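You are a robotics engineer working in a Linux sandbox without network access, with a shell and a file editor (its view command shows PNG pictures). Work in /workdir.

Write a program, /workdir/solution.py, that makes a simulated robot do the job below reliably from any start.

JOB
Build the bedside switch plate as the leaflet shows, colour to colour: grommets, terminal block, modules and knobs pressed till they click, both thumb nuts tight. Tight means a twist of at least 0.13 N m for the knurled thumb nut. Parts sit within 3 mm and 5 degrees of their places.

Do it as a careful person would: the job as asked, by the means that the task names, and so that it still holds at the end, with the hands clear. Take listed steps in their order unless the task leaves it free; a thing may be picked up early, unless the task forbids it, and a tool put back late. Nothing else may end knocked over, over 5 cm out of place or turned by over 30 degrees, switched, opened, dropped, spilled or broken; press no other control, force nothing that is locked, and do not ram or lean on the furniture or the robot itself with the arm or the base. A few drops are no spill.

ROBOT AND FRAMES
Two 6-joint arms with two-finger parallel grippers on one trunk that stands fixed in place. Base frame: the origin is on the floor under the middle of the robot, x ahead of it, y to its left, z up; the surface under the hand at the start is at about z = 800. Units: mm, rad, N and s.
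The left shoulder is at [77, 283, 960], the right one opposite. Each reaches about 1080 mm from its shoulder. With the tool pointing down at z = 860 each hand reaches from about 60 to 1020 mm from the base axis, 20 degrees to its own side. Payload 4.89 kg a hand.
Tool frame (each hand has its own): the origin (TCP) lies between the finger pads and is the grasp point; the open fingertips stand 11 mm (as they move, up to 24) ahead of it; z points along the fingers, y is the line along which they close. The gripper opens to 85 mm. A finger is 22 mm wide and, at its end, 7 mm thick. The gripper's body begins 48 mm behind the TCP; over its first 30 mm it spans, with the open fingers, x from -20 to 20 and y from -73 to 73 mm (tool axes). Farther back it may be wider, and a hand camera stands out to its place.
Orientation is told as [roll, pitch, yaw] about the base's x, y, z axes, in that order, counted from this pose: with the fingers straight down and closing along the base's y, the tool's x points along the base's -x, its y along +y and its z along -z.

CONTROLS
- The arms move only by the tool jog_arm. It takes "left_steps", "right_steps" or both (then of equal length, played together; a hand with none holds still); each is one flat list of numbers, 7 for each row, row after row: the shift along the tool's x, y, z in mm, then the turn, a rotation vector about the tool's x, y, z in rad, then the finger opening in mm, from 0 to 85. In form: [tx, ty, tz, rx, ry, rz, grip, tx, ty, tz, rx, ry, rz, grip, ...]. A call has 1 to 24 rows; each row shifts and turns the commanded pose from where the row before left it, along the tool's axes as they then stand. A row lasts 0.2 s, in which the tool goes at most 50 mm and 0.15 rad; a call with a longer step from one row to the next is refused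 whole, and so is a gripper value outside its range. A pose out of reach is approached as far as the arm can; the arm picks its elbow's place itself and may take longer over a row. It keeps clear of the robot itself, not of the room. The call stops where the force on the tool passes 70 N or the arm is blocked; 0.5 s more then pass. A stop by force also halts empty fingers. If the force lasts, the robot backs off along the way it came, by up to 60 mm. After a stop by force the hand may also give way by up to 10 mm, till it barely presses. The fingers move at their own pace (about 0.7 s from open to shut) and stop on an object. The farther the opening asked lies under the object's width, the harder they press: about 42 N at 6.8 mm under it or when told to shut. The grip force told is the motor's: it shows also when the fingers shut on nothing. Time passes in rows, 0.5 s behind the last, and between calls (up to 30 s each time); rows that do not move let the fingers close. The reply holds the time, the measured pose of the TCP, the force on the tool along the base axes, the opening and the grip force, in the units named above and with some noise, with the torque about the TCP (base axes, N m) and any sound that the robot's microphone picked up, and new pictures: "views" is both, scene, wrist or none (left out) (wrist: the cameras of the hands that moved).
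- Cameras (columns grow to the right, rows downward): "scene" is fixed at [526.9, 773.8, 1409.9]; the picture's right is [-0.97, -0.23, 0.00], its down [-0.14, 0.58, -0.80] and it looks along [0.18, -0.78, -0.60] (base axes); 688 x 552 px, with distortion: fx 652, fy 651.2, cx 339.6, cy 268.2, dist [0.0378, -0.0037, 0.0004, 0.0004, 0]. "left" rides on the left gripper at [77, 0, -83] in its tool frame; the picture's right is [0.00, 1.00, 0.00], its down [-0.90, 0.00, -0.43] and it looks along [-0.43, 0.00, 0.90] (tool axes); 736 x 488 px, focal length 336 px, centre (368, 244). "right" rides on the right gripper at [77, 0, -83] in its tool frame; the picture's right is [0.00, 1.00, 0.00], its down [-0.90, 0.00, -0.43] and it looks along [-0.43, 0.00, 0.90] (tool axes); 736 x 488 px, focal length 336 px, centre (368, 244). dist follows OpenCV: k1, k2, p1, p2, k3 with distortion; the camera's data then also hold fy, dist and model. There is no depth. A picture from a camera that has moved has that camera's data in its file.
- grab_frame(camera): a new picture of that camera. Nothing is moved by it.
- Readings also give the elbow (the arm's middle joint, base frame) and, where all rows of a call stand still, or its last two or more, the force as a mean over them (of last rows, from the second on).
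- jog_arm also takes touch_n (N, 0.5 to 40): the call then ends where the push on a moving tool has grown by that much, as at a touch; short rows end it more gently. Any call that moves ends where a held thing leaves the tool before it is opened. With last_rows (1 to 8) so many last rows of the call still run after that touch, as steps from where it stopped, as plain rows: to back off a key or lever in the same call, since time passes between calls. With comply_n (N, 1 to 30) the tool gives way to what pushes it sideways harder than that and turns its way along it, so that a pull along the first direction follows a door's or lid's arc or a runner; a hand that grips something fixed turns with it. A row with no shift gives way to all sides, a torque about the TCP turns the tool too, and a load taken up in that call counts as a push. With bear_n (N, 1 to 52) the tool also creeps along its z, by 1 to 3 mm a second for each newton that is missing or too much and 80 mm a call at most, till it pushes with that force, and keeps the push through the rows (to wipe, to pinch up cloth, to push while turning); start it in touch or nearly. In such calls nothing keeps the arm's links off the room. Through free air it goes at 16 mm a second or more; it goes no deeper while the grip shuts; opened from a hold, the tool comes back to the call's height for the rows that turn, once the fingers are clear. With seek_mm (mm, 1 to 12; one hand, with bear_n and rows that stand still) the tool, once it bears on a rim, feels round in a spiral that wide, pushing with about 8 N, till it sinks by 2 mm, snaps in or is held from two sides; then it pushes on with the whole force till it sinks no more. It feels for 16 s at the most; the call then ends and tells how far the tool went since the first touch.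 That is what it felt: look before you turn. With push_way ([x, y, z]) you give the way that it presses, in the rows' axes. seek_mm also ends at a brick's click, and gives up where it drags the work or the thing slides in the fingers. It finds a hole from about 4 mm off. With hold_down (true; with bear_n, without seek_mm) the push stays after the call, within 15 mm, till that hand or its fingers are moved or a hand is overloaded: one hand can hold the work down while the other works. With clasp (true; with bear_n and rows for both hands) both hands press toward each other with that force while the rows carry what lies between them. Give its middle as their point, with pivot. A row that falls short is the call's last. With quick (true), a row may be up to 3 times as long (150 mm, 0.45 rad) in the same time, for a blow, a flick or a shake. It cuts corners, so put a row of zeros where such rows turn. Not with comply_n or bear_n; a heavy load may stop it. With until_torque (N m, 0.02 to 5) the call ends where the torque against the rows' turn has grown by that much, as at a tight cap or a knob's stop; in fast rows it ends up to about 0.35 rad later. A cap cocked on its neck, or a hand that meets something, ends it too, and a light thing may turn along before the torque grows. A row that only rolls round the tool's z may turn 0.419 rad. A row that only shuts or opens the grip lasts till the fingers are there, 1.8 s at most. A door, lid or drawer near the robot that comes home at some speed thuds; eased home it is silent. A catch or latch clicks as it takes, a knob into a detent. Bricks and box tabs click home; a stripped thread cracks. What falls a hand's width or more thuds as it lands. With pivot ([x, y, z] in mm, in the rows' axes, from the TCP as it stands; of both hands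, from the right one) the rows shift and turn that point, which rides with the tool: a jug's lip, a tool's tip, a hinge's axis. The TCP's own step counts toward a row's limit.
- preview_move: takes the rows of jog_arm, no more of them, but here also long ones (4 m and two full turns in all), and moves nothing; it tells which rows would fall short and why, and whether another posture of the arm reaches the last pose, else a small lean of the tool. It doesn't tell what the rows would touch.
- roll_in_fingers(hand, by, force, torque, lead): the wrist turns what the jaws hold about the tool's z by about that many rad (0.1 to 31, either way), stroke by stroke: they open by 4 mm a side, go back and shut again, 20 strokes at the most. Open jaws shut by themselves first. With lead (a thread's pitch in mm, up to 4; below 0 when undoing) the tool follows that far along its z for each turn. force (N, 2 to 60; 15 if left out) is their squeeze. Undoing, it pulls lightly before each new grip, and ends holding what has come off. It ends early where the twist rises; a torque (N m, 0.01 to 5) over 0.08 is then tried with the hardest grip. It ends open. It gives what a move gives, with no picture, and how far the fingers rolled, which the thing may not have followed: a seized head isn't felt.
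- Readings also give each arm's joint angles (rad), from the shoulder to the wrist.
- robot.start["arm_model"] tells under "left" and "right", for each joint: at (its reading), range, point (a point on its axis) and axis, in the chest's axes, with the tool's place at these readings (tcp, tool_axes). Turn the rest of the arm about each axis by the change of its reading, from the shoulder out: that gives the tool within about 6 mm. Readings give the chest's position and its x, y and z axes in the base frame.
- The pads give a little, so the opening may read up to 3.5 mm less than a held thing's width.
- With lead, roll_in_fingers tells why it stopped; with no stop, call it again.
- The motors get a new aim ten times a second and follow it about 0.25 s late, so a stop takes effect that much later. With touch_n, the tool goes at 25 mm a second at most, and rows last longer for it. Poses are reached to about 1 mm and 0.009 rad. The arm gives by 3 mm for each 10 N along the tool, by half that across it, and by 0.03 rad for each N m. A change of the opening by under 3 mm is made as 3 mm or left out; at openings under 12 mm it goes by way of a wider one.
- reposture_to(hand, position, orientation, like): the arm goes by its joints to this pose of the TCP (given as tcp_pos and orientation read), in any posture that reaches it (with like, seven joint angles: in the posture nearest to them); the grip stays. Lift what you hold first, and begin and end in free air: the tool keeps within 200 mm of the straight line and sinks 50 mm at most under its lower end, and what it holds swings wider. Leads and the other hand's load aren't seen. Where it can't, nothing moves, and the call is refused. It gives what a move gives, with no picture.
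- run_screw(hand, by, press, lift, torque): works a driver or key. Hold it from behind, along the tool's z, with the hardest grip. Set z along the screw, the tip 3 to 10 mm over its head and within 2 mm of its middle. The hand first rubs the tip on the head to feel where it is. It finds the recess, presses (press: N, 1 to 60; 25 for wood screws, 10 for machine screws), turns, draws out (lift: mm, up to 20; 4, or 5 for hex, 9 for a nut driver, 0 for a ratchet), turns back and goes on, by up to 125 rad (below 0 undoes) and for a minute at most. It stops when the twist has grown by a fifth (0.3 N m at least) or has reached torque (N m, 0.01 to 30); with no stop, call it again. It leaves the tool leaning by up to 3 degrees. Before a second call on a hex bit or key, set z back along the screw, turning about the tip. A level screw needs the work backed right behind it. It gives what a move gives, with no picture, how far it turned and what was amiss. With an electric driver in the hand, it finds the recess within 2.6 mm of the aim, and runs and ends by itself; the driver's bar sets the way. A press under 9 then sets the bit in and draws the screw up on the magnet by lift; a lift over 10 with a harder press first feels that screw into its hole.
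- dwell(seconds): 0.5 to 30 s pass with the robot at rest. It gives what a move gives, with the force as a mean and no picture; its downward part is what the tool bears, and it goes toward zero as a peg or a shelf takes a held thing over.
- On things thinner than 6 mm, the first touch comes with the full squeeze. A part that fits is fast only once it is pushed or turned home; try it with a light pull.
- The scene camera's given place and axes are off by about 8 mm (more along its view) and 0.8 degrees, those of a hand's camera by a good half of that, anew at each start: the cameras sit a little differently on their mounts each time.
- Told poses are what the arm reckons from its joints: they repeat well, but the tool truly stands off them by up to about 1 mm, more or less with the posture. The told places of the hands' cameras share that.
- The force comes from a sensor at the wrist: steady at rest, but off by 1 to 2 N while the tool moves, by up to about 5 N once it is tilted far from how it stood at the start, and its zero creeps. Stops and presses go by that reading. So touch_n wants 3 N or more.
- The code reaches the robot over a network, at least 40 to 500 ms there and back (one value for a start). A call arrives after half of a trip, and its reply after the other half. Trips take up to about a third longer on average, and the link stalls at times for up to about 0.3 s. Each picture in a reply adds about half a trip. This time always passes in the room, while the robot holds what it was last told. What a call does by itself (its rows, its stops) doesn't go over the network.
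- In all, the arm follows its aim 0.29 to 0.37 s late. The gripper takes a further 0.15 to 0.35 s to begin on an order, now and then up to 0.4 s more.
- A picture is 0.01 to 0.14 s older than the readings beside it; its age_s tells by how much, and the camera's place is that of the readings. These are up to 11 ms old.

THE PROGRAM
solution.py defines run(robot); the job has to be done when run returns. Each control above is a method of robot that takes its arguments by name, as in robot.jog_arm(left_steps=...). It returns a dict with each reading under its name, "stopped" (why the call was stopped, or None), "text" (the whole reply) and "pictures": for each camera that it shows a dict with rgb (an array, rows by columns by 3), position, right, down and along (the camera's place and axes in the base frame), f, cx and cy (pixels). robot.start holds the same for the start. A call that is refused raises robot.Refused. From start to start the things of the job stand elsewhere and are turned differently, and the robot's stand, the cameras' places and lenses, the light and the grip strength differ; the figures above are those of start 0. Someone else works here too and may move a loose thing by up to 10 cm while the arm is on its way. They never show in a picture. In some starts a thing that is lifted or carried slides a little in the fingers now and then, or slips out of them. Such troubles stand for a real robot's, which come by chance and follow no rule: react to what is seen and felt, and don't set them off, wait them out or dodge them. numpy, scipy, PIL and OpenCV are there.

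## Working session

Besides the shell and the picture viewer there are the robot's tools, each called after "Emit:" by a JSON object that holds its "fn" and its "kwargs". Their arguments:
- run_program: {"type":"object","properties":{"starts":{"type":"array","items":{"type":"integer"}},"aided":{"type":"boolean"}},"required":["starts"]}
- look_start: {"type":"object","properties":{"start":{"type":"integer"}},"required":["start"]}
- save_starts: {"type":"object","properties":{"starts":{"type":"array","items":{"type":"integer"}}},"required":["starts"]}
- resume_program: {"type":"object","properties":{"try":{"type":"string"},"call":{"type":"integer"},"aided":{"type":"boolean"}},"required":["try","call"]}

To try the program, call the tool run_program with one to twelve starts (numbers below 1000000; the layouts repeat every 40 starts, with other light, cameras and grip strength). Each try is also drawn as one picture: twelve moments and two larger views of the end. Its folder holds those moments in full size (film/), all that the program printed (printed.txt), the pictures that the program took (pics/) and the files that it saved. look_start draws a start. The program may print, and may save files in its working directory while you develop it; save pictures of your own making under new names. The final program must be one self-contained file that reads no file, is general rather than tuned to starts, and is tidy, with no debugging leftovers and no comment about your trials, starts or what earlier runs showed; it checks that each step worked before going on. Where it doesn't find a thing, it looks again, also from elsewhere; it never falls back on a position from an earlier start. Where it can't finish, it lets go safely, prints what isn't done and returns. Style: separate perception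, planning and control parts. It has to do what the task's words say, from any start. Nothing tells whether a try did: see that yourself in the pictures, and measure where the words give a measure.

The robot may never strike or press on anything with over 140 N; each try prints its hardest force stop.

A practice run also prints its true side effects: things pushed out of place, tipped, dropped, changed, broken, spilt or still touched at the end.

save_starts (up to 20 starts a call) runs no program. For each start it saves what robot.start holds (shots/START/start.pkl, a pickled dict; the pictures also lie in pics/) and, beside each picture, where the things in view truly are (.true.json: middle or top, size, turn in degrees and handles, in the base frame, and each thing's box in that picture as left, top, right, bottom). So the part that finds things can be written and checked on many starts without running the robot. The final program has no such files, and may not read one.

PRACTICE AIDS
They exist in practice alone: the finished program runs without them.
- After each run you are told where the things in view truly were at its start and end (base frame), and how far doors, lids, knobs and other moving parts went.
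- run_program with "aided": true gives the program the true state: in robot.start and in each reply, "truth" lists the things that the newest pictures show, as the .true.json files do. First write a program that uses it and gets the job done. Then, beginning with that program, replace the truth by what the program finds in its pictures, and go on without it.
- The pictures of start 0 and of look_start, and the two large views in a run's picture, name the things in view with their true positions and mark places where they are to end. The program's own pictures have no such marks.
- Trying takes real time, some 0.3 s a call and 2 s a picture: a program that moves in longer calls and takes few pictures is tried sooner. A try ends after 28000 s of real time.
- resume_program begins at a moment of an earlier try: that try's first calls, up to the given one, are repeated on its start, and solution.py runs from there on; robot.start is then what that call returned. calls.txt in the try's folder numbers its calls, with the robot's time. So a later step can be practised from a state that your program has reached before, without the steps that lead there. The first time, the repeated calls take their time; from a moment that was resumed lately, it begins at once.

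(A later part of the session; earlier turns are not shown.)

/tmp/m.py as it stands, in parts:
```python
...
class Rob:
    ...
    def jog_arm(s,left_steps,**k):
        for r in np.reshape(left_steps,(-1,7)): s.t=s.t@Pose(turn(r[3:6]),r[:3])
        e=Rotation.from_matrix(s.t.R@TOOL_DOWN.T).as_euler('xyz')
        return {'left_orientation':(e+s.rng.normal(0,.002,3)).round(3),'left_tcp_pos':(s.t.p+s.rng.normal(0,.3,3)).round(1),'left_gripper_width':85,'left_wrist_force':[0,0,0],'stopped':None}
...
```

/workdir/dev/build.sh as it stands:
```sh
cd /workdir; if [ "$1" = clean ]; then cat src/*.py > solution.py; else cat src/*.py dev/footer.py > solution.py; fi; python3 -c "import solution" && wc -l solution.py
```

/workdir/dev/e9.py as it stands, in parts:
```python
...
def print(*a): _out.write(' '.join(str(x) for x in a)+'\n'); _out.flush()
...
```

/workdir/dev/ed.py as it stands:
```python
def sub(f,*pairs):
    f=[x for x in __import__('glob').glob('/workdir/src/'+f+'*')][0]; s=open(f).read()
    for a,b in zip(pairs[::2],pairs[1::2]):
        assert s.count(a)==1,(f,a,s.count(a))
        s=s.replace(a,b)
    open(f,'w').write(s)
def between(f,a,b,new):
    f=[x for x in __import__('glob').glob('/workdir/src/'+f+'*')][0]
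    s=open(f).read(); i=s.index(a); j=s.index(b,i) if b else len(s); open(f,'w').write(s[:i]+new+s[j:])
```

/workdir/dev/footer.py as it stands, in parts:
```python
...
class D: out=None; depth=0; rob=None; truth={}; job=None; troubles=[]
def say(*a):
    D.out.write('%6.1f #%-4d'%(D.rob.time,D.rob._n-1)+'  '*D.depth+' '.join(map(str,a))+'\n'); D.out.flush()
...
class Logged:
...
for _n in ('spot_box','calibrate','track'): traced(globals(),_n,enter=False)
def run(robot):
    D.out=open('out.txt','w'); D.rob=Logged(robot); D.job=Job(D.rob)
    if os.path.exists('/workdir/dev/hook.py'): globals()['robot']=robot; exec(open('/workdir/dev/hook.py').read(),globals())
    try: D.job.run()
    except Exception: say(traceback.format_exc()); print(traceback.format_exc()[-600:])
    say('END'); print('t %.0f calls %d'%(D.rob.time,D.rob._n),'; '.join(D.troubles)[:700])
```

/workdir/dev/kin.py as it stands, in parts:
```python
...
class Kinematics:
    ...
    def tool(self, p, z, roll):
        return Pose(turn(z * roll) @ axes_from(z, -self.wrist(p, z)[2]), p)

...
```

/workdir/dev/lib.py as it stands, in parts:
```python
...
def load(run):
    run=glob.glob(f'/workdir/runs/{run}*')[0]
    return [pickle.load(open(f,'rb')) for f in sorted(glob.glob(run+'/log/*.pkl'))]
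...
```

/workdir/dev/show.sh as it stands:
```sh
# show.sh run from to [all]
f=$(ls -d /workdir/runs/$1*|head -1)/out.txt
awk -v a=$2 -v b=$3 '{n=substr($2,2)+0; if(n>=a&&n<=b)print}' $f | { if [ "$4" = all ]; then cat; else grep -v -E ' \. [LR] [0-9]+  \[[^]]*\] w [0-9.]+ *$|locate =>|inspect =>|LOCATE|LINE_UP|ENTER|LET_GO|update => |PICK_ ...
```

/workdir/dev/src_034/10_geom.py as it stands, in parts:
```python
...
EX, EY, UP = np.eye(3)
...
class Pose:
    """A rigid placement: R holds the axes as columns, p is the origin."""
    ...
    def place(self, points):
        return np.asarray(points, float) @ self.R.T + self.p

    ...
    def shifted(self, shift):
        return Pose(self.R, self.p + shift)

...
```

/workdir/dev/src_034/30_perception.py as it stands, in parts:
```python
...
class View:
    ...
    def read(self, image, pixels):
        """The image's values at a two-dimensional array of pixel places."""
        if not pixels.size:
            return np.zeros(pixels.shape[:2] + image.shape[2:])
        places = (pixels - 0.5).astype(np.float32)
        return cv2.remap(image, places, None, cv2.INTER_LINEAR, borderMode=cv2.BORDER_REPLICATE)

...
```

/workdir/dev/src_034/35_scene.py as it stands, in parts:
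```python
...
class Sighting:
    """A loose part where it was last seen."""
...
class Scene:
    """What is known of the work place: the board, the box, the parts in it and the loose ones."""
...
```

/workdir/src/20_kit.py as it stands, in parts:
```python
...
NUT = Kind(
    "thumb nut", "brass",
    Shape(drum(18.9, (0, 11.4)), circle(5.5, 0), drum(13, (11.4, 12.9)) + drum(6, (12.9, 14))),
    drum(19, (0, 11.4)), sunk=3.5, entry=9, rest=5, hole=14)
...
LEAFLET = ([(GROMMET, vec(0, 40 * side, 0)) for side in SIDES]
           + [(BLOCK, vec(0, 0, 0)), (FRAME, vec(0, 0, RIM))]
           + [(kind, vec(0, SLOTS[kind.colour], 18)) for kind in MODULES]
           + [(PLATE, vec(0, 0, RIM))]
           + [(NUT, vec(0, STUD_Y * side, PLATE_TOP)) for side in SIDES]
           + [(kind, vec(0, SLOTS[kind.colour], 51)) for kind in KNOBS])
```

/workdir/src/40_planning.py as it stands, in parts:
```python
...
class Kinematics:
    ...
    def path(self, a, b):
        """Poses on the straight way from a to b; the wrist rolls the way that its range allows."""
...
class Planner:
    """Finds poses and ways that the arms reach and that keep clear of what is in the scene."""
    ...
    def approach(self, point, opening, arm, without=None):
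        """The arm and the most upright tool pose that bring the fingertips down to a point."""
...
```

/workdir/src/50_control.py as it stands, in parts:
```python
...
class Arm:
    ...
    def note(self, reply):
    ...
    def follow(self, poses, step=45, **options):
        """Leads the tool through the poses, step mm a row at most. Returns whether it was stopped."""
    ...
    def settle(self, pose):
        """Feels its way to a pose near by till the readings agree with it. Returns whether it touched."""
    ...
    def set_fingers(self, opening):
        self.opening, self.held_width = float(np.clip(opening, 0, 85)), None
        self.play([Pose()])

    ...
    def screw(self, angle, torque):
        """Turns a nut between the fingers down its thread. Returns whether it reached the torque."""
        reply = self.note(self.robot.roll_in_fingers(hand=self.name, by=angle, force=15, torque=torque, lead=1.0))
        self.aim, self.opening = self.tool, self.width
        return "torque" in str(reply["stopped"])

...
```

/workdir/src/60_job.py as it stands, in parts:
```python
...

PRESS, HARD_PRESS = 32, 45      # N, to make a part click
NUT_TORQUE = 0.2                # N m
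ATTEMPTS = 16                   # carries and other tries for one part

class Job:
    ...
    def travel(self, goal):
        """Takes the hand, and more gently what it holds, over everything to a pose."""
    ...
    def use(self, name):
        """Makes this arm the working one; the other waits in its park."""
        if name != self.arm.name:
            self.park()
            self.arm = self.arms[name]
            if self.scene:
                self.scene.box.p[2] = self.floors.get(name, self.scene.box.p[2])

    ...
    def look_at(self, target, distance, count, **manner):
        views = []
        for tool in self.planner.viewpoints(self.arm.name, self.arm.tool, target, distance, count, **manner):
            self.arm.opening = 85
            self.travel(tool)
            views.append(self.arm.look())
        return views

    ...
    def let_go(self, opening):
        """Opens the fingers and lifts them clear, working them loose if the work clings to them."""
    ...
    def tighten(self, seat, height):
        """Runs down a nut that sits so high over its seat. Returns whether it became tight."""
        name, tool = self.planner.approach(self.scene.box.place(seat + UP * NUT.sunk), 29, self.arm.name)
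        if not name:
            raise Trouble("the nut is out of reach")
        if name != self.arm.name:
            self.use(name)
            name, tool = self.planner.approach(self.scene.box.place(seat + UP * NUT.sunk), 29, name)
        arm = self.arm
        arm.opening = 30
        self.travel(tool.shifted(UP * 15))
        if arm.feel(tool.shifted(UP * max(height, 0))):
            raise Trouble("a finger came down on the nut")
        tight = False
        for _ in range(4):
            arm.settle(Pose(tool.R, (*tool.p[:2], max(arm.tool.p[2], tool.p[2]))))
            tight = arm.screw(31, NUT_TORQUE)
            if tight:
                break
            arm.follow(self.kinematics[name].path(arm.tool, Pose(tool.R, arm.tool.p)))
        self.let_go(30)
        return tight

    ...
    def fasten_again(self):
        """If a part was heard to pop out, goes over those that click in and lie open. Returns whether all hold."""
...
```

```bash
cd /workdir && grep -l 'state' dev/*.py | head; cat dev/perch.py | head -30; ls runs/034_start133/log/state0[23]*; ls -d runs/*resum* 2>/dev/null | head -3; ls runs | tail -30 | tr '\n' ' '
```

```text
dev/cases.py
dev/footer.py
dev/lib.py
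dev/t33.py
exec(open('/workdir/dev/lib.py').read())
CASES=[('024_start43',188,192,FRAME),('023_start62',157,159,FRAME),('024_start47',577,582,PLATE),('024_start52',608,610,PLATE),('024_start52',612,617,PLATE),
('024_start45',665,670,PLATE),('024_start45',672,674,PLATE)]+[('028_start%d'%s,n-6,n-1,FRAME) for s,n in ((42,84),(43,84),(62,86),(45,83),(47,86),(52,94))]
st=pickle.load(open('/workdir/shots/0/start.pkl','rb'))
K={h:Kinematics(st['arm_model'][h],vec(*st['chest position'])) for h in ('left','right')}
ims=[];labs=[]
sel=[int(a) for a in sys.argv[1:]] or range(len(CASES))
for i in sel:
    run,a,b,kind=CASES[i]
    sc,V=run_views(run,a,b)
    k=[k for k,_ in LEAFLET].index(kind); seat=LEAFLET[k][1]
    if run<'028': sc.fitted=LEAFLET[:k]
    sc.loose=[s for s in sc.loose if s.kind is not kind]
    T=[t for v in V for t in v.truth or [] if 'tilt' in t]
    t0=time.time(); sc.update(V,on_box=kind); s=sc.nearest(kind,sc.box.p)
    print(i,run,a,len(V),'%.1fs'%(time.time()-t0),versus(s,T) if s else None,end=' ',flush=True)
    if s:
        t0=time.time(); c=Planner(sc,K).plan(s,seat,'left')
        print('| plan %.1fs'%(time.time()-t0),c and (c.arm,c.final,round(math.degrees(angle_between((s.pose@c.grip).z,-UP))),c.width,c.opening,c.grip.p.round(1)))
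        ims.append(overlay(V[0],[(kind.shape,s.pose)],sc=300)); labs.append('%d'%i)
    else: print()
if ims: sheet(ims,5,labels=labs)
runs/034_start133/log/state0213.pk
runs/034_start133/log/state0233.pk
runs/034_start133/log/state0252.pk
runs/034_start133/log/state0259.pk
runs/034_start133/log/state0278.pk
runs/034_start133/log/state0298.pk
runs/034_start133/log/state0319.pk
runs/034_start133/log/state0324.pk
runs/034_start133/log/state0344.pk
runs/034_start133/log/state0364.pk
runs/034_start133/log/state0397.pk
030_start62 030_start71 031_start105 031_start106 031_start107 031_start108 031_start110 031_start112 031_start113 031_start114 031_start115 031_start118 031_start119 032_start42 032_start43 033_start43 033_start71 033_start76 034_start122 034_start123 034_start127 034_start130 034_start131 034_start132 034_start133 034_start136 034_start137 034_start138 034_start139 034_start140 
```

```bash
cd /workdir && python3 - <<'EOF'
s=open('dev/footer.py').read()
s=s.replace("D.rob=Logged(robot); D.job=Job(D.rob)","D.rob=Logged(robot); D.job=resumed(robot) if os.path.exists('/workdir/dev/resume.txt') else Job(D.rob)")
s=s.replace("def run(robot):","""def resumed(robot):
    run,state=open('/workdir/dev/resume.txt').read().split()
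    D.rob.start=pickle.load(open('/workdir/runs/%s/log/0000.pkl'%run,'rb'))[2]; job=Job(D.rob)
    for a in job.arms.values(): a.note(robot.start); a.aim,a.opening=a.tool,a.width; a.clicks=a.pops=0
    s=pickle.load(open('/workdir/runs/%s/log/state%04d.pk'%(run,int(state)),'rb')); kinds=[k for k,_ in LEAFLET]
    job.scene=Scene(Pose(*s['box'])); job.scene.board=Pose(*s['board']); job.scene.fitted=LEAFLET[:s['fitted']]
    job.scene.loose=[Sighting(kinds[i],Pose(R,p),1,1,1) for i,R,p in s['loose']]
    for n,(R,p,c) in s['mounts'].items(): job.arms[n].mount.error=Pose(R,p); job.arms[n].mount.cast=c
    job.planner=Planner(job.scene,job.kinematics); job.arm=max(job.arms.values(),key=lambda a:a.tool.p[0])
    return job
def run(robot):""")
open('dev/footer.py','w').write(s)
EOF
echo "034_start133 298" > dev/resume.txt
cat > dev/hook.py <<'EOF'
def _build(self):
    self.arm.idle=0
    self.let_go(38); say('squeeze',self.arm.squeeze)
    self.scene.fitted=LEAFLET[:6]
    self.look_at(self.scene.box.place(UP*40),200,2)
Job.build=_build
EOF
bash dev/build.sh
```

```text
2236 solution.py
```

Emit:
{"fn": "resume_program", "kwargs": {"try": "034_start133", "call": 316, "aided": true}}

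```text
start 133: the program ran to its end; ended at 686 s after 8 calls; force stops 0; side effects: none; picture: runs/035_start133/film.png
truly, at the start (base frame, mm): grey grid frame middle [830.0, 265.0, 816.0], turned -90.0 degrees; brass faceplate middle [925.0, 265.0, 824.0], turned -90.0 degrees; rubber cable grommet middle [760.0, 111.0, 820.0], turned -172.0 degrees; rubber cable grommet middle [761.0, 263.0, 820.0], turned -52.0 degrees; earth terminal block middle [760.0, 305.0, 819.0], turned -90.0 degrees; rocker switch module middle [908.0, -316.0, 824.0], turned 157.0 degrees; red dimmer module middle [944.0, -90.0, 824.0], turned 176.0 degrees; blue dimmer module middle [973.0, -305.0, 824.0], turned 34.0 degrees; charger module middle [952.0, 11.0, 824.0], turned 133.0 degrees; knurled thumb nut middle [757.0, -70.0, 819.0], turned 82.0 degrees; red dimmer knob middle [784.0, -291.0, 820.0], turned 28.0 degrees; knurled thumb nut middle [834.0, -263.0, 819.0], turned 15.0 degrees; blue dimmer knob middle [772.0, -247.0, 820.0], turned -135.0 degrees
truly, at the end (base frame, mm): grey grid frame middle [852.0, 39.0, 862.0], turned -90.0 degrees; brass faceplate middle [925.0, 265.0, 824.0], turned -90.0 degrees; rubber cable grommet middle [851.0, -1.0, 841.0], turned 7.0 degrees; earth terminal block middle [851.0, 39.0, 841.0], turned -89.0 degrees; rocker switch module middle [852.0, 81.0, 867.0], turned 91.0 degrees; red dimmer module middle [852.0, 53.0, 873.0], turned 90.0 degrees; blue dimmer module middle [973.0, -305.0, 824.0], turned 34.0 degrees; charger module middle [952.0, 11.0, 824.0], turned 133.0 degrees; knurled thumb nut middle [757.0, -70.0, 819.0], turned 82.0 degrees; red dimmer knob middle [784.0, -291.0, 820.0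], turned 28.0 degrees; knurled thumb nut middle [834.0, -263.0, 819.0], turned 15.0 degrees; blue dimmer knob middle [772.0, -247.0, 820.0], turned -135.0 degrees
truly, parts that move: drill driver chuck turns from 0 (shut) to 360 (open) degrees: -0 at the start, -0 to -0 on the way, -0 at the end; drill driver trigger slides from 0 (shut) to 8 (open) mm: -0 at the start, -0 to -0 on the way, -0 at the end; drill driver battery release button slides from 0 (shut) to 4 (open) mm: -0 at the start, -0 to -0 on the way, -0 at the end; arbor press ram slides from 0 (shut) to 40 (open) mm: -0 at the start, -0 to -0 on the way, -0 at the end; fluted dowel slides from 0 (shut) to 25 (open) mm: 0 at the start, 0 to 0 on the way, 0 at the end; glue gun trigger slides from 0 (shut) to 12 (open) mm: -0 at the start, -0 to -0 on the way, -0 at the end
Not done: blue dimmer, charger, faceplate, thumb nut, thumb nut, red knob, blue knob
t 685 calls 9
```

```bash
cd /workdir && cut -c1-150 runs/035_start133/out.txt; python3 - <<'EOF'
import pickle,glob
for f in sorted(glob.glob('/workdir/runs/035_start133/log/*.pkl')):
    name,k,r=pickle.load(open(f,'rb'))
    print(name,r.get('left_tcp_pos'),r.get('left_gripper_width'),r.get('left_grasp_force'),r.get('heard'))
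EOF
```

```text
 669.5 #0   LET_GO 38
 671.2 #1     . L 1  [851.8, 55.4, 889.9] w 38.1 F [-1.4 -0.2  3.2]  
 672.4 #2     . L 1  [851.7, 55.3, 894.7] w 38.1   
 673.8 #3     . L 2  [852.1, 55.2, 924.3] w 38.1   
 673.8 #3   squeeze 0.1
 676.0 #4   . L 6  [856.2, 47.3, 969.0] w 85.2   
 680.6 #6   . L 15  [843.5, 43.3, 969.9] w 85.2   
 685.4 #8   . L 16  [380.0, 479.4, 1129.4] w 85.2   
 685.4 #8   END
start [852.2, 55.4, 891.0] 34.1 30.8 None
jog_arm [851.8, 55.4, 889.9] 38.1 0.1 None
jog_arm [851.7, 55.3, 894.7] 38.1 0.0 None
jog_arm [852.1, 55.2, 924.3] 38.1 0.1 None
jog_arm [856.2, 47.3, 969.0] 85.2 0.0 None
grab_frame None None None None
jog_arm [843.5, 43.3, 969.9] 85.2 0.0 None
grab_frame None None None None
jog_arm [380.0, 479.4, 1129.4] 85.2 0.1 None
```

Emit:
{"fn": "resume_program", "kwargs": {"try": "034_start133", "call": 317, "aided": true}}

```text
start 133: the program ran to its end; ended at 689 s after 9 calls; force stops 0; side effects: none; picture: runs/036_start133/film.png
truly, at the start (base frame, mm): grey grid frame middle [830.0, 265.0, 816.0], turned -90.0 degrees; brass faceplate middle [925.0, 265.0, 824.0], turned -90.0 degrees; rubber cable grommet middle [760.0, 111.0, 820.0], turned -172.0 degrees; rubber cable grommet middle [761.0, 263.0, 820.0], turned -52.0 degrees; earth terminal block middle [760.0, 305.0, 819.0], turned -90.0 degrees; rocker switch module middle [908.0, -316.0, 824.0], turned 157.0 degrees; red dimmer module middle [944.0, -90.0, 824.0], turned 176.0 degrees; blue dimmer module middle [973.0, -305.0, 824.0], turned 34.0 degrees; charger module middle [952.0, 11.0, 824.0], turned 133.0 degrees; knurled thumb nut middle [757.0, -70.0, 819.0], turned 82.0 degrees; red dimmer knob middle [784.0, -291.0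, 820.0], turned 28.0 degrees; knurled thumb nut middle [834.0, -263.0, 819.0], turned 15.0 degrees; blue dimmer knob middle [772.0, -247.0, 820.0], turned -135.0 degrees
truly, at the end (base frame, mm): grey grid frame middle [850.0, 40.0, 862.0], turned -90.0 degrees; brass faceplate middle [925.0, 265.0, 824.0], turned -90.0 degrees; rubber cable grommet middle [851.0, -1.0, 841.0], turned 7.0 degrees; earth terminal block middle [851.0, 39.0, 841.0], turned -89.0 degrees; rocker switch module middle [850.0, 82.0, 867.0], turned 91.0 degrees; red dimmer module middle [850.0, 54.0, 873.0], turned 91.0 degrees; blue dimmer module middle [973.0, -305.0, 824.0], turned 34.0 degrees; charger module middle [952.0, 11.0, 824.0], turned 133.0 degrees; knurled thumb nut middle [757.0, -70.0, 819.0], turned 82.0 degrees; red dimmer knob middle [784.0, -291.0, 820.0], turned 28.0 degrees; knurled thumb nut middle [834.0, -263.0, 819.0], turned 15.0 degrees; blue dimmer knob middle [772.0, -247.0, 820.0], turned -135.0 degrees
truly, parts that move: fluted dowel slides from 0 (shut) to 25 (open) mm: 0 at the start, 0 to 0 on the way, 0 at the end; arbor press ram slides from 0 (shut) to 40 (open) mm: -0 at the start, -0 to -0 on the way, -0 at the end
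Not done: blue dimmer, charger, faceplate, thumb nut, thumb nut, red knob, blue knob
t 688 calls 10
```

```bash
cd /workdir && python3 - <<'EOF'
import pickle,glob
for f in sorted(glob.glob('/workdir/runs/036_start133/log/*.pkl')):
    name,k,r=pickle.load(open(f,'rb'))
    print(name,r.get('left_tcp_pos'),r.get('left_gripper_width'),r.get('left_grasp_force'),r.get('heard'))
EOF
```

```text
start [852.5, 55.5, 889.6] 38.8 2.1 None
jog_arm [852.5, 55.5, 889.6] 38.8 1.9 None
jog_arm [852.4, 55.4, 895.9] 38.8 2.0 None
jog_arm [852.4, 55.4, 896.2] 43.7 0.0 None
jog_arm [852.5, 55.5, 926.5] 43.7 0.0 None
jog_arm [855.4, 47.0, 970.3] 85.2 0.1 None
grab_frame None None None None
jog_arm [842.3, 43.6, 970.6] 85.2 0.2 None
grab_frame None None None None
jog_arm [379.2, 479.3, 1129.3] 85.2 0.1 None
```

```bash
cd /workdir && ls runs/034_start133/log/state01*; echo "034_start133 159" > dev/resume.txt
cat > dev/hook.py <<'EOF'
def _build(self):
    self.arm.pops=1; self.scene.fitted=LEAFLET[:3]
    print(self.fasten_again())
    self.look_at(self.scene.box.place(UP*40),200,2)
Job.build=_build
EOF
```

```text
runs/034_start133/log/state0108.pk
runs/034_start133/log/state0112.pk
runs/034_start133/log/state0132.pk
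runs/034_start133/log/state0136.pk
runs/034_start133/log/state0159.pk
runs/034_start133/log/state0163.pk
runs/034_start133/log/state0188.pk
runs/034_start133/log/state0193.pk
```

Emit:
{"fn": "resume_program", "kwargs": {"try": "034_start133", "call": 159, "aided": true}}

```text
start 133: the program ran to its end; ended at 456 s after 59 calls; force stops 0; side effects: none; picture: runs/037_start133/film.png
truly, at the start (base frame, mm): grey grid frame middle [830.0, 265.0, 816.0], turned -90.0 degrees; brass faceplate middle [925.0, 265.0, 824.0], turned -90.0 degrees; rubber cable grommet middle [760.0, 111.0, 820.0], turned -172.0 degrees; rubber cable grommet middle [761.0, 263.0, 820.0], turned -52.0 degrees; earth terminal block middle [760.0, 305.0, 819.0], turned -90.0 degrees; rocker switch module middle [908.0, -316.0, 824.0], turned 157.0 degrees; red dimmer module middle [944.0, -90.0, 824.0], turned 176.0 degrees; blue dimmer module middle [973.0, -305.0, 824.0], turned 34.0 degrees; charger module middle [952.0, 11.0, 824.0], turned 133.0 degrees; knurled thumb nut middle [757.0, -70.0, 819.0], turned 82.0 degrees; red dimmer knob middle [784.0, -291.0, 820.0], turned 28.0 degrees; knurled thumb nut middle [834.0, -263.0, 819.0], turned 15.0 degrees; blue dimmer knob middle [772.0, -247.0, 820.0], turned -135.0 degrees
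truly, at the end (base frame, mm): grey grid frame middle [830.0, 265.0, 816.0], turned -90.0 degrees; brass faceplate middle [925.0, 265.0, 824.0], turned -90.0 degrees; rubber cable grommet middle [851.0, 79.0, 841.0], turned 136.0 degrees; rubber cable grommet middle [851.0, -1.0, 841.0], turned 7.0 degrees; earth terminal block middle [851.0, 39.0, 841.0], turned -89.0 degrees; rocker switch module middle [908.0, -316.0, 824.0], turned 157.0 degrees; red dimmer module middle [944.0, -90.0, 824.0], turned 176.0 degrees; blue dimmer module middle [973.0, -305.0, 824.0], turned 34.0 degrees; charger module middle [952.0, 11.0, 824.0], turned 133.0 degrees; knurled thumb nut middle [757.0, -70.0, 819.0], turned 82.0 degrees; red dimmer knob middle [784.0, -291.0, 820.0], turned 28.0 degrees; knurled thumb nut middle [834.0, -263.0, 819.0], turned 15.0 degrees; blue dimmer knob middle [772.0, -247.0, 820.0], turned -135.0 degrees
truly, parts that move: drill driver chuck turns from 0 (shut) to 360 (open) degrees: -0 at the start, -0 to -0 on the way, -0 at the end; drill driver trigger slides from 0 (shut) to 8 (open) mm: -0 at the start, -0 to -0 on the way, -0 at the end; drill driver battery release button slides from 0 (shut) to 4 (open) mm: -0 at the start, -0 to -0 on the way, -0 at the end; arbor press ram slides from 0 (shut) to 40 (open) mm: -0 at the start, -0 to -0 on the way, -0 at the end; fluted dowel slides from 0 (shut) to 25 (open) mm: 0 at the start, 0 to 0 on the way, 0 at the end; glue gun trigger slides from 0 (shut) to 12 (open) mm: -0 at the start, -0 to -0 on the way, -0 at the end
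True
Not done: grid frame, rocker switch, red dimmer, blue dimmer, charger, faceplate, thumb nut, thumb nut, red knob, blue knob
t 456 calls 60
```

```bash
cd /workdir && bash dev/show.sh 037_start133 0 200 | cut -c1-150 | grep -v -E 'track|LET_GO'
```

```text
 340.1 #0 FIT_PART terminal block [0. 0. 0.] over_place=True
 340.1 #0 SECURE terminal block [0. 0. 0.]
 340.1 #0 SEE_SEATED terminal block [0. 0. 0.]
 347.9 #5 see_seated => in box P[ 0.4 -0.2 0.6] r[-0.6 -1.3 0.9] e 0.75 f 0.71 
 347.9 #5 PRESS_FROM_ABOVE terminal block P[ 0.4 -0.2 0.6] r[-0.6 -1.3 0.9] [0. 0. 0.]
 362.8 #10 . L 9 {'touch_n': 4.5} [850.6, 38.4, 872.1] w 0.0 | stopped in row 9 (left hand): TOUCH; the commanded pose now lies on the row's line, as 
 365.2 #11 . L 7 {'bear_n': 45} [850.6, 38.4, 871.8] w 0.0 F [-9.1 3.5 44.5] 
 366.5 #12 . L 2 [851.6, 38.1, 872.1] w 0.0 F [ 1.8 -1.6 3.9] 
 367.7 #13 . L 1 [851.5, 38.1, 872.1] w 0.0 F [ 1.6 -1.4 4.1] 
 370.5 #15 press_from_above => (False, True) 
 370.5 #15 SEE_SEATED terminal block [0. 0. 0.]
 378.3 #20 see_seated => in box P[0.2 0.3 0.4] r[ 0.9 -0.5 1.1] e 0.71 f 0.72 
 378.3 #20 secure => True 
 378.3 #20 fit_part => True 
 378.3 #20 STEP terminal block True
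 378.3 #20 FIT_PART grommet [ 0. -40. 0.] over_place=True
 378.3 #20 SECURE grommet [ 0. -40. 0.]
 378.3 #20 SEE_SEATED grommet [ 0. -40. 0.]
 387.9 #25 see_seated => in box P[ 0. -40. 0.8] r[-0.5 -0.7 0. ] e 0.68 f 0.83 
 387.9 #25 PRESS_FROM_ABOVE grommet P[ 0. -40. 0.8] r[-0.5 -0.7 0. ] [ 0. -40. 0.]
 399.3 #29 . L 9 {'touch_n': 4.5} [851.1, -1.1, 873.2] w 0.0 | stopped in row 9 (left hand): TOUCH; the commanded pose now lies on the row's line, as 
 401.7 #30 . L 7 {'bear_n': 45} [851.0, -1.2, 872.9] w 0.0 F [-10.5 5.4 46.3] 
 403.0 #31 . L 2 [851.5, -1.3, 873.2] w 0.0 F [-0.7 0.2 3.7] 
 404.2 #32 . L 1 [851.6, -1.4, 873.2] w 0.0 F [-0.4 0.1 3.7] 
 407.0 #34 press_from_above => (False, True) 
 407.0 #34 SEE_SEATED grommet [ 0. -40. 0.]
 415.7 #40 see_seated => in box P[ 0.5 -40.2 0.5] r[-1.6 -1.9 29. ] e 0.67 f 0.85 
 415.7 #40 secure => True 
 415.7 #40 fit_part => True 
 415.7 #40 STEP grommet True
 415.7 #40 FIT_PART grommet [ 0. 40. 0.] over_place=True
 415.7 #40 SECURE grommet [ 0. 40. 0.]
 415.7 #40 SEE_SEATED grommet [ 0. 40. 0.]
 424.0 #45 see_seated => in box P[-0. 40.3 2.2] r[ 0. -0. -55.6] e 0.68 f 0.73 
 424.0 #45 PRESS_FROM_ABOVE grommet P[-0. 40.3 2.2] r[ 0. -0. -55.6] [ 0. 40. 0.]
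 436.9 #49 . L 10 {'touch_n': 4.5} [851.5, 78.9, 874.6] w 0.0 | stopped in row 10 (left hand): TOUCH; the commanded pose now lies on the row's line, a
 439.3 #50 . L 7 {'bear_n': 45} [851.6, 78.7, 873.0] w 0.0 F [-9.3 4.4 45.5] HEARD snap 
 440.7 #51 . L 2 [851.8, 78.5, 873.3] w 0.0 F [-0.7 0.2 4.4] 
 441.9 #52 . L 1 [851.8, 78.4, 873.3] w 0.0 F [-0.6 -0.4 3.9] 
 444.6 #54 press_from_above => (True, True) 
 444.6 #54 secure => True 
 444.6 #54 fit_part => True 
 444.6 #54 STEP grommet True
 455.6 #59 END
```

```bash
cd /workdir && ls runs/034_start122/log/state05*; tail -2 runs/034_start122/calls.txt; echo "034_start122 $(ls runs/034_start122/log/state05* | tail -1 | grep -o '0[0-9]*.pk' | tr -d '.pk' | sed 's/^0*//')" > dev/resume.txt; cat dev/resume.txt
cat > dev/hook.py <<'EOF'
def _build(self):
    self.scene.fitted=LEAFLET[:9]+LEAFLET[11:]
    for (kind,seat),sign in zip(LEAFLET[9:11],(-1,1)):
        name,tool=self.planner.approach(self.scene.box.place(seat+UP*NUT.sunk),29,self.arm.name)
        self.use(name); arm=self.arm; arm.opening=30
        self.travel(tool.shifted(UP*15)); arm.settle(tool); arm.set_fingers(0)
        out=[]
        for s in [sign]*9+[-sign]*16:
            r=arm.note(arm.robot.jog_arm(**{name+'_steps':[0,0,0,0,0,0.03*s,0]+[0,0,0,0,0,0,0]*2}))
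            out.append((round(r[name+'_orientation'][2],2),r[name+'_torque'][2]))
        print(seat,sign,out); arm.aim=arm.tool
        self.let_go(30)
Job.build=_build
EOF
```

```text
runs/034_start122/log/state0504.pk
runs/034_start122/log/state0508.pk
runs/034_start122/log/state0529.pk
runs/034_start122/log/state0533.pk
runs/034_start122/log/state0553.pk
553 1286.0 s jog_arm
554 1290.6 s jog_arm
034_start122 553
```

Emit:
{"fn": "resume_program", "kwargs": {"try": "034_start122", "call": 554, "aided": true}}

```text
start 122: the program ran to its end; ended at 1389 s after 65 calls; force stops 0; side effects: none; picture: runs/038_start122/film.png
truly, at the start (base frame, mm): grey grid frame middle [680.0, 265.0, 816.0], turned -90.0 degrees; brass faceplate middle [775.0, 265.0, 824.0], turned -90.0 degrees; rubber cable grommet middle [610.0, 195.0, 820.0], turned -90.0 degrees; rubber cable grommet middle [610.0, 245.0, 820.0], turned -90.0 degrees; earth terminal block middle [628.0, 307.0, 819.0], turned -113.0 degrees; rocker switch module middle [702.0, -330.0, 820.0], turned -101.0 degrees; red dimmer module middle [837.0, -91.0, 824.0], turned 178.0 degrees; blue dimmer module middle [584.0, -85.0, 824.0], turned 140.0 degrees; charger module middle [732.0, -114.0, 824.0], turned -13.0 degrees; knurled thumb nut middle [794.0, -302.0, 819.0], turned 150.0 degrees; red dimmer knob middle [678.0, -228.0, 820.0], turned -84.0 degrees; knurled thumb nut middle [594.0, -298.0, 819.0], turned -59.0 degrees; blue dimmer knob middle [637.0, -173.0, 820.0], turned 29.0 degrees; glue gun switch middle [700.0, -570.0, 949.0], turned to -8.0 degrees (shut -8.0, open 8.0); arbor press ram middle [925.0, -280.0, 990.0], slid to -0.0 (shut 0.0, open 40.0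); glue gun middle [686.0, -546.0, 873.0], turned -150.0 degrees
truly, at the end (base frame, mm): grey grid frame middle [700.0, 40.0, 862.0], turned -90.0 degrees; brass faceplate middle [700.0, 40.0, 870.0], turned -90.0 degrees; rubber cable grommet middle [700.0, 79.0, 841.0], turned -31.0 degrees; rubber cable grommet middle [700.0, -1.0, 841.0], turned -45.0 degrees; earth terminal block middle [700.0, 39.0, 841.0], turned -90.0 degrees; red dimmer module middle [700.0, 54.0, 873.0], turned 90.0 degrees; blue dimmer module middle [699.0, 26.0, 873.0], turned 89.0 degrees; charger module middle [699.0, -2.0, 867.0], turned 89.0 degrees; knurled thumb nut middle [700.0, -29.0, 889.0], turned 53.0 degrees; blue dimmer knob middle [699.0, 26.0, 892.0], turned 105.0 degrees; socket tester middle [650.0, -743.0, 940.0], turned 180.0 degrees; glue gun middle [686.0, -546.0, 873.0], turned -150.0 degrees; drill driver chuck middle [787.0, 460.0, 1007.0], turned to -0.0 degrees (shut 0.0, open 360.0)
truly, parts that move: glue gun switch turns from -8 (shut) to 8 (open) degrees: -8 at the start, -8 to -8 on the way, -8 at the end; arbor press ram slides from 0 (shut) to 40 (open) mm: -0 at the start, -0 to -0 on the way, -0 at the end; drill driver chuck turns from 0 (shut) to 360 (open) degrees: -0 at the start, -0 to -0 on the way, -0 at the end; drill driver direction switch slides from 0 (shut) to 8 (open) mm: 0 at the start, 0 to 0 on the way, 0 at the end; drill driver trigger slides from 0 (shut) to 8 (open) mm: -0 at the start, -0 to -0 on the way, -0 at the end; drill driver battery release button slides from 0 (shut) to 4 (open) mm: -0 at the start, -0 to -0 on the way, -0 at the end; fluted dowel slides from 0 (shut) to 25 (open) mm: 0 at the start, 0 to 0 on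 the way, 0 at the end
[ 0. 68. 49.] -1 [(1.6, -0.11), (1.62, -0.08), (1.66, -0.1), (1.69, -0.07), (1.71, -0.08), (1.75, -0.04), (1.78, -0.06), (1.8, -0.03), (1.84, -0.05), (1.81, 0.06), (1.79, 0.09), (1.75, 0.07), (1.73, 0.08), (1.69, 0.09), (1.67, 0.1), (1.63, 0.1), (1.61, 0.11), (1.57, 0.15), (1.55, 0.12), (1.51, 0.15), (1.49, 0.19), (1.46, 0.14), (1.42, 0.15), (1.4, 0.11), (1.36, 0.13)]
[  0. -68.  49.] 1 [(1.55, 0.17), (1.51, 0.17), (1.49, 0.2), (1.45, 0.13), (1.43, 0.12), (1.39, 0.13), (1.37, 0.1), (1.33, 0.14), (1.31, 0.11), (1.33, -0.1), (1.35, -0.07), (1.39, -0.03), (1.42, -0.05), (1.45, -0.05), (1.48, -0.07), (1.5, -0.06), (1.54, -0.02), (1.57, -0.06), (1.6, -0.1), (1.62, -0.07), (1.66, -0.08), (1.69, -0.1), (1.72, -0.14), (1.74, -0.08), (1.78, -0.08)]
Not done: thumb nut, thumb nut
t 1389 calls 66
```

```bash
cd /workdir && cat > dev/hook.py <<'EOF'
def _build(self):
    self.scene.fitted=LEAFLET[:9]+LEAFLET[11:]
    for kind,seat in LEAFLET[9:11]:
        name,tool=self.planner.approach(self.scene.box.place(seat+UP*NUT.sunk),29,self.arm.name)
        self.use(name); arm=self.arm; arm.opening=30
        self.travel(tool.shifted(UP*15)); arm.settle(tool)
        def nut():
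            r=arm.robot.grab_frame(camera=name)
            return [({k:v for k,v in t.items() if k in('centre','turn','yaw','turn_deg')}) for t in r['truth'] if 'thumb' in t['name'] and abs(t['centre'][1]-tool.p[1])<20] 
        r=arm.robot.grab_frame(camera=name); print([t for t in r['truth'] if 'thumb' in t['name']][:1])
        print(nut())
        for tq in (0.1,0.13,0.16,0.2,0.2,0.25,0.3,0.35,0.4,0.5,0.6):
            r=arm.note(arm.robot.roll_in_fingers(hand=name,by=3,force=15,torque=tq,lead=1.0)); arm.aim,arm.opening=arm.tool,arm.width
            print(tq,r['fingers rolled'],str(r['stopped'])[:60],r.get('heard'),nut())
            arm.follow(self.kinematics[name].path(arm.tool,tool))
        self.let_go(30)
Job.build=_build
EOF
```

```text
(no output)
```

Emit:
{"fn": "resume_program", "kwargs": {"try": "034_start122", "call": 554, "aided": true}}

```text
start 122: the program ran to its end; ended at 1682 s after 90 calls; force stops 0; side effects: none; picture: runs/039_start122/film.png
truly, at the start (base frame, mm): grey grid frame middle [680.0, 265.0, 816.0], turned -90.0 degrees; brass faceplate middle [775.0, 265.0, 824.0], turned -90.0 degrees; rubber cable grommet middle [610.0, 195.0, 820.0], turned -90.0 degrees; rubber cable grommet middle [610.0, 245.0, 820.0], turned -90.0 degrees; earth terminal block middle [628.0, 307.0, 819.0], turned -113.0 degrees; rocker switch module middle [702.0, -330.0, 820.0], turned -101.0 degrees; red dimmer module middle [837.0, -91.0, 824.0], turned 178.0 degrees; blue dimmer module middle [584.0, -85.0, 824.0], turned 140.0 degrees; charger module middle [732.0, -114.0, 824.0], turned -13.0 degrees; knurled thumb nut middle [794.0, -302.0, 819.0], turned 150.0 degrees; red dimmer knob middle [678.0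, -228.0, 820.0], turned -84.0 degrees; knurled thumb nut middle [594.0, -298.0, 819.0], turned -59.0 degrees; blue dimmer knob middle [637.0, -173.0, 820.0], turned 29.0 degrees; glue gun switch middle [700.0, -570.0, 949.0], turned to -8.0 degrees (shut -8.0, open 8.0); arbor press ram middle [925.0, -280.0, 990.0], slid to -0.0 (shut 0.0, open 40.0); glue gun middle [686.0, -546.0, 873.0], turned -150.0 degrees
truly, at the end (base frame, mm): brass faceplate middle [701.0, 40.0, 870.0], turned -90.0 degrees; rocker switch module middle [700.0, 82.0, 867.0], turned 90.0 degrees; red dimmer module middle [700.0, 54.0, 873.0], turned 89.0 degrees; blue dimmer module middle [700.0, 26.0, 873.0], turned 89.0 degrees; charger module middle [700.0, -2.0, 867.0], turned 89.0 degrees; knurled thumb nut middle [700.0, -29.0, 889.0], turned 39.0 degrees; red dimmer knob middle [700.0, 54.0, 892.0], turned -14.0 degrees; blue dimmer knob middle [700.0, 26.0, 892.0], turned 105.0 degrees; socket tester middle [650.0, -743.0, 940.0], turned 180.0 degrees; drill driver chuck middle [787.0, 460.0, 1007.0], turned to -0.0 degrees (shut 0.0, open 360.0); glue gun middle [686.0, -546.0, 873.0], turned -150.0 degrees
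truly, parts that move: glue gun switch turns from -8 (shut) to 8 (open) degrees: -8 at the start, -8 to -8 on the way, -8 at the end; arbor press ram slides from 0 (shut) to 40 (open) mm: -0 at the start, -0 to -0 on the way, -0 at the end; drill driver chuck turns from 0 (shut) to 360 (open) degrees: -0 at the start, -0 to -0 on the way, -0 at the end; drill driver battery release button slides from 0 (shut) to 4 (open) mm: -0 at the start, -0 to -0 on the way, -0 at the end; drill driver trigger slides from 0 (shut) to 8 (open) mm: -0 at the start, -0 to -0 on the way, -0 at the end; arbor press lever turns from 0 (shut) to 100 (open) degrees: -0 at the start, -0 to -0 on the way, -0 at the end
[{'name': 'knurled thumb nut', 'centre': [699.0, -29.0, 889.0], 'size': [19.0, 19.0, 14.0], 'yaw': 48.0, 'tilt': 0, 'foot_top_z': [882.0, 896.0]}]
[{'centre': [699.0, 107.0, 889.0], 'yaw': -139.0}]
0.1 0.0 the twist at the wrist rose to the torque asked for None [{'centre': [701.0, 107.0, 889.0], 'yaw': -139.0}]
0.13 0.017 the twist at the wrist rose to the torque asked for None [{'centre': [701.0, 107.0, 889.0], 'yaw': -139.0}]
0.16 0.017 the twist at the wrist rose to the torque asked for None [{'centre': [701.0, 107.0, 889.0], 'yaw': -139.0}]
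0.2 0.017 the twist at the wrist rose to the torque asked for None [{'centre': [701.0, 107.0, 889.0], 'yaw': -140.0}]
0.2 0.14 the twist at the wrist rose to the torque asked for None [{'centre': [700.0, 107.0, 889.0], 'yaw': -140.0}]
0.25 0.611 the twist at the wrist rose to the torque asked for None [{'centre': [700.0, 108.0, 889.0], 'yaw': -141.0}]
0.3 3.002 None None [{'centre': [700.0, 108.0, 889.0], 'yaw': -144.0}]
0.35 3.002 None None [{'centre': [700.0, 108.0, 889.0], 'yaw': -145.0}]
0.4 3.002 None None [{'centre': [700.0, 108.0, 889.0], 'yaw': -146.0}]
0.5 3.002 None None [{'centre': [701.0, 108.0, 889.0], 'yaw': -146.0}]
0.6 3.002 None None [{'centre': [701.0, 108.0, 889.0], 'yaw': -147.0}]
[{'name': 'knurled thumb nut', 'centre': [700.0, -28.0, 889.0], 'size': [19.0, 19.0, 14.0], 'yaw': 48.0, 'tilt': 0, 'foot_top_z': [882.0, 896.0]}]
[{'centre': [700.0, -28.0, 889.0], 'yaw': 48.0}]
0.1 0.0 the twist at the wrist rose to the torque asked for None [{'centre': [700.0, -28.0, 889.0], 'yaw': 47.0}]
0.13 0.0 the twist at the wrist rose to the torque asked for None [{'centre': [700.0, -28.0, 889.0], 'yaw': 47.0}]
0.16 0.017 the twist at the wrist rose to the torque asked for None [{'centre': [700.0, -28.0, 889.0], 'yaw': 46.0}]
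0.2 0.0 the twist at the wrist rose to the torque asked for None [{'centre': [700.0, -28.0, 889.0], 'yaw': 46.0}]
0.2 0.0 the twist at the wrist rose to the torque asked for None [{'centre': [700.0, -28.0, 889.0], 'yaw': 46.0}]
0.25 3.002 None None [{'centre': [700.0, -28.0, 889.0], 'yaw': 43.0}]
0.3 3.002 None None [{'centre': [700.0, -29.0, 889.0], 'yaw': 41.0}]
0.35 3.002 None None [{'centre': [700.0, -29.0, 889.0], 'yaw': 41.0}]
0.4 3.002 None None [{'centre': [700.0, -29.0, 889.0], 'yaw': 40.0}]
0.5 3.002 None None [{'centre': [700.0, -29.0, 889.0], 'yaw': 39.0}]
0.6 3.002 None None [{'centre': [700.0, -29.0, 889.0], 'yaw': 39.0}]
Not done: thumb nut, thumb nut
t 1682 calls 91
```

```bash
cd /workdir && rm -f dev/hook.py dev/resume.txt && export OMP_NUM_THREADS=1 && cat > /tmp/e.py <<'EOF'
exec(open('/workdir/dev/ed.py').read())
sub('60','''NUT_TORQUE = 0.2                # N m
''','''NUT_TORQUES = 0.2, 0.2, 0.2, 0.16   # N m, run after run; the last is for a grip that slips before the others
''')
sub('60','''PRESS, HARD_PRESS = 32, 45      # N,''','''PRESS, HARD_PRESS = 32, 45          # N,''')
sub('60','''ATTEMPTS = 16                   # carries''','''ATTEMPTS = 16                       # carries''')
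sub('60','''        for _ in range(4):
            arm.settle(Pose(tool.R, (*tool.p[:2], max(arm.tool.p[2], tool.p[2]))))
            tight = arm.screw(31, NUT_TORQUE)
''','''        for torque in NUT_TORQUES:
            arm.settle(Pose(tool.R, (*tool.p[:2], max(arm.tool.p[2], tool.p[2]))))
            tight = arm.screw(31, torque)
''')
EOF
python3 /tmp/e.py; bash dev/build.sh; diff -r dev/src_034 src | grep -c '^[<>]'; python3 - <<'EOF'
import glob,re,pickle
for d in sorted(glob.glob('/workdir/runs/03[14]_*')):
    t=open(d+'/out.txt').read()
    g=[];o=[]
    for m in re.finditer(r'#(\d+) +\. ([LR]) roll_in',t):
        name,k,r=pickle.load(open(d+'/log/%04d.pkl'%int(m.group(1)),'rb')); o.append('%.0f%s'%(r['fingers rolled'],'T' if r['stopped'] else ''))
    for m in re.finditer(r"#(\d+) +\. ([LR]) 7 \{'bear_n': 45\}|#(\d+) +\. ([LR]) 7 \{'bear_n': 32\}.* w 3[34]",t):
        name,k,r=pickle.load(open(d+'/log/%04d.pkl'%int(m.group(1) or m.group(3)),'rb')); g.append(r[('left' if (m.group(2) or m.group(4))=='L' else 'right')+'_grasp_force'])
    print(d[-12:],'grip',g[:2],o)
EOF
```

```text
2236 solution.py
87
031_start105 grip [20.0, 22.6] ['20', '17T', '20', '18T']
031_start106 grip [22.8, 23.6] ['20', '18T', '20', '18T']
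031_start107 grip [27.6, 27.2] ['20', '17T', '20', '18T']
031_start108 grip [] []
031_start110 grip [33.8, 33.8] ['20', '18T', '20', '18T']
031_start112 grip [34.9, 35.2] ['20', '18T', '20', '18T']
031_start113 grip [24.5, 24.9] ['20', '18T', '20', '17T']
031_start114 grip [34.7, 34.5] ['20', '17T', '20', '19T']
031_start115 grip [41.4, 41.5] ['20', '18T', '20', '18T']
031_start118 grip [36.9, 37.3] ['20', '18T', '20', '18T']
031_start119 grip [35.6, 35.4] ['20', '18T', '20', '17T']
034_start122 grip [32.4, 32.6] ['20', '18T', '20', '18T']
034_start123 grip [42.4, 42.2] ['20', '18T', '20', '19T']
034_start127 grip [32.0, 32.0] ['20', '18T', '20', '18T']
034_start130 grip [28.5, 28.8] ['20', '18T', '20', '18T']
034_start131 grip [27.5, 27.9] ['20', '17T', '20', '18T']
034_start132 grip [35.3, 35.7] ['20', '18T', '20', '17T']
034_start133 grip [30.5, 30.8] []
034_start136 grip [39.5, 39.1] ['20', '17T', '20', '19T']
034_start137 grip [21.3, 21.5] ['20', '17T', '20', '18T']
034_start138 grip [29.7, 32.4] ['20', '17T', '20', '18T']
034_start139 grip [31.5, 31.4] ['20', '19T', '20', '17T']
034_start140 grip [34.6, 34.0] ['20', '18T', '20', '19', '0T']
```

```bash
cd /workdir && ls && ls dev && bash dev/build.sh && wc -l src/*.py solution.py && awk 'length>120' src/*.py | head
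```

```text
cases
dev
out.txt
pics
runs
shots
solution.py
src
start0
tab.py
tab.txt
tab2.py
ba.py
base.py
bench.py
bench.sh
build.sh
cal005.pkl
cases.py
cling.py
dims.py
e1.py
e2.py
e3.py
e4.py
e5.py
e6.py
e7.py
e8.py
e9.py
ed.py
fliponly.py
footer.py
frameonly.py
grips.py
h.py
h2.py
hand.py
inject.py
ins.py
insstat.py
kin.py
layouts.py
ld.py
lib.py
log.py
mk.sh
mont.py
old
ortho.py
out.sh
perch.py
pic.py
s016.pkl
seated.py
seats.py
show.sh
src_020
src_024
src_030
src_031
src_034
t1.py
t10.py
t11.py
t12.py
t13.py
t14.py
t15.py
t2.py
t20.py
t23.py
t24.py
t3.py
t30.py
t31.py
t32.py
t33.py
t34.py
t35.py
t4.py
t5.py
t6.py
t7.py
t8.py
t9.py
tr.py
why.py
2236 solution.py
   206 src/10_geom.py
   165 src/20_kit.py
   221 src/30_perception.py
   416 src/35_scene.py
   519 src/40_planning.py
   127 src/50_control.py
   469 src/60_job.py
  2236 solution.py
  4359 total
```

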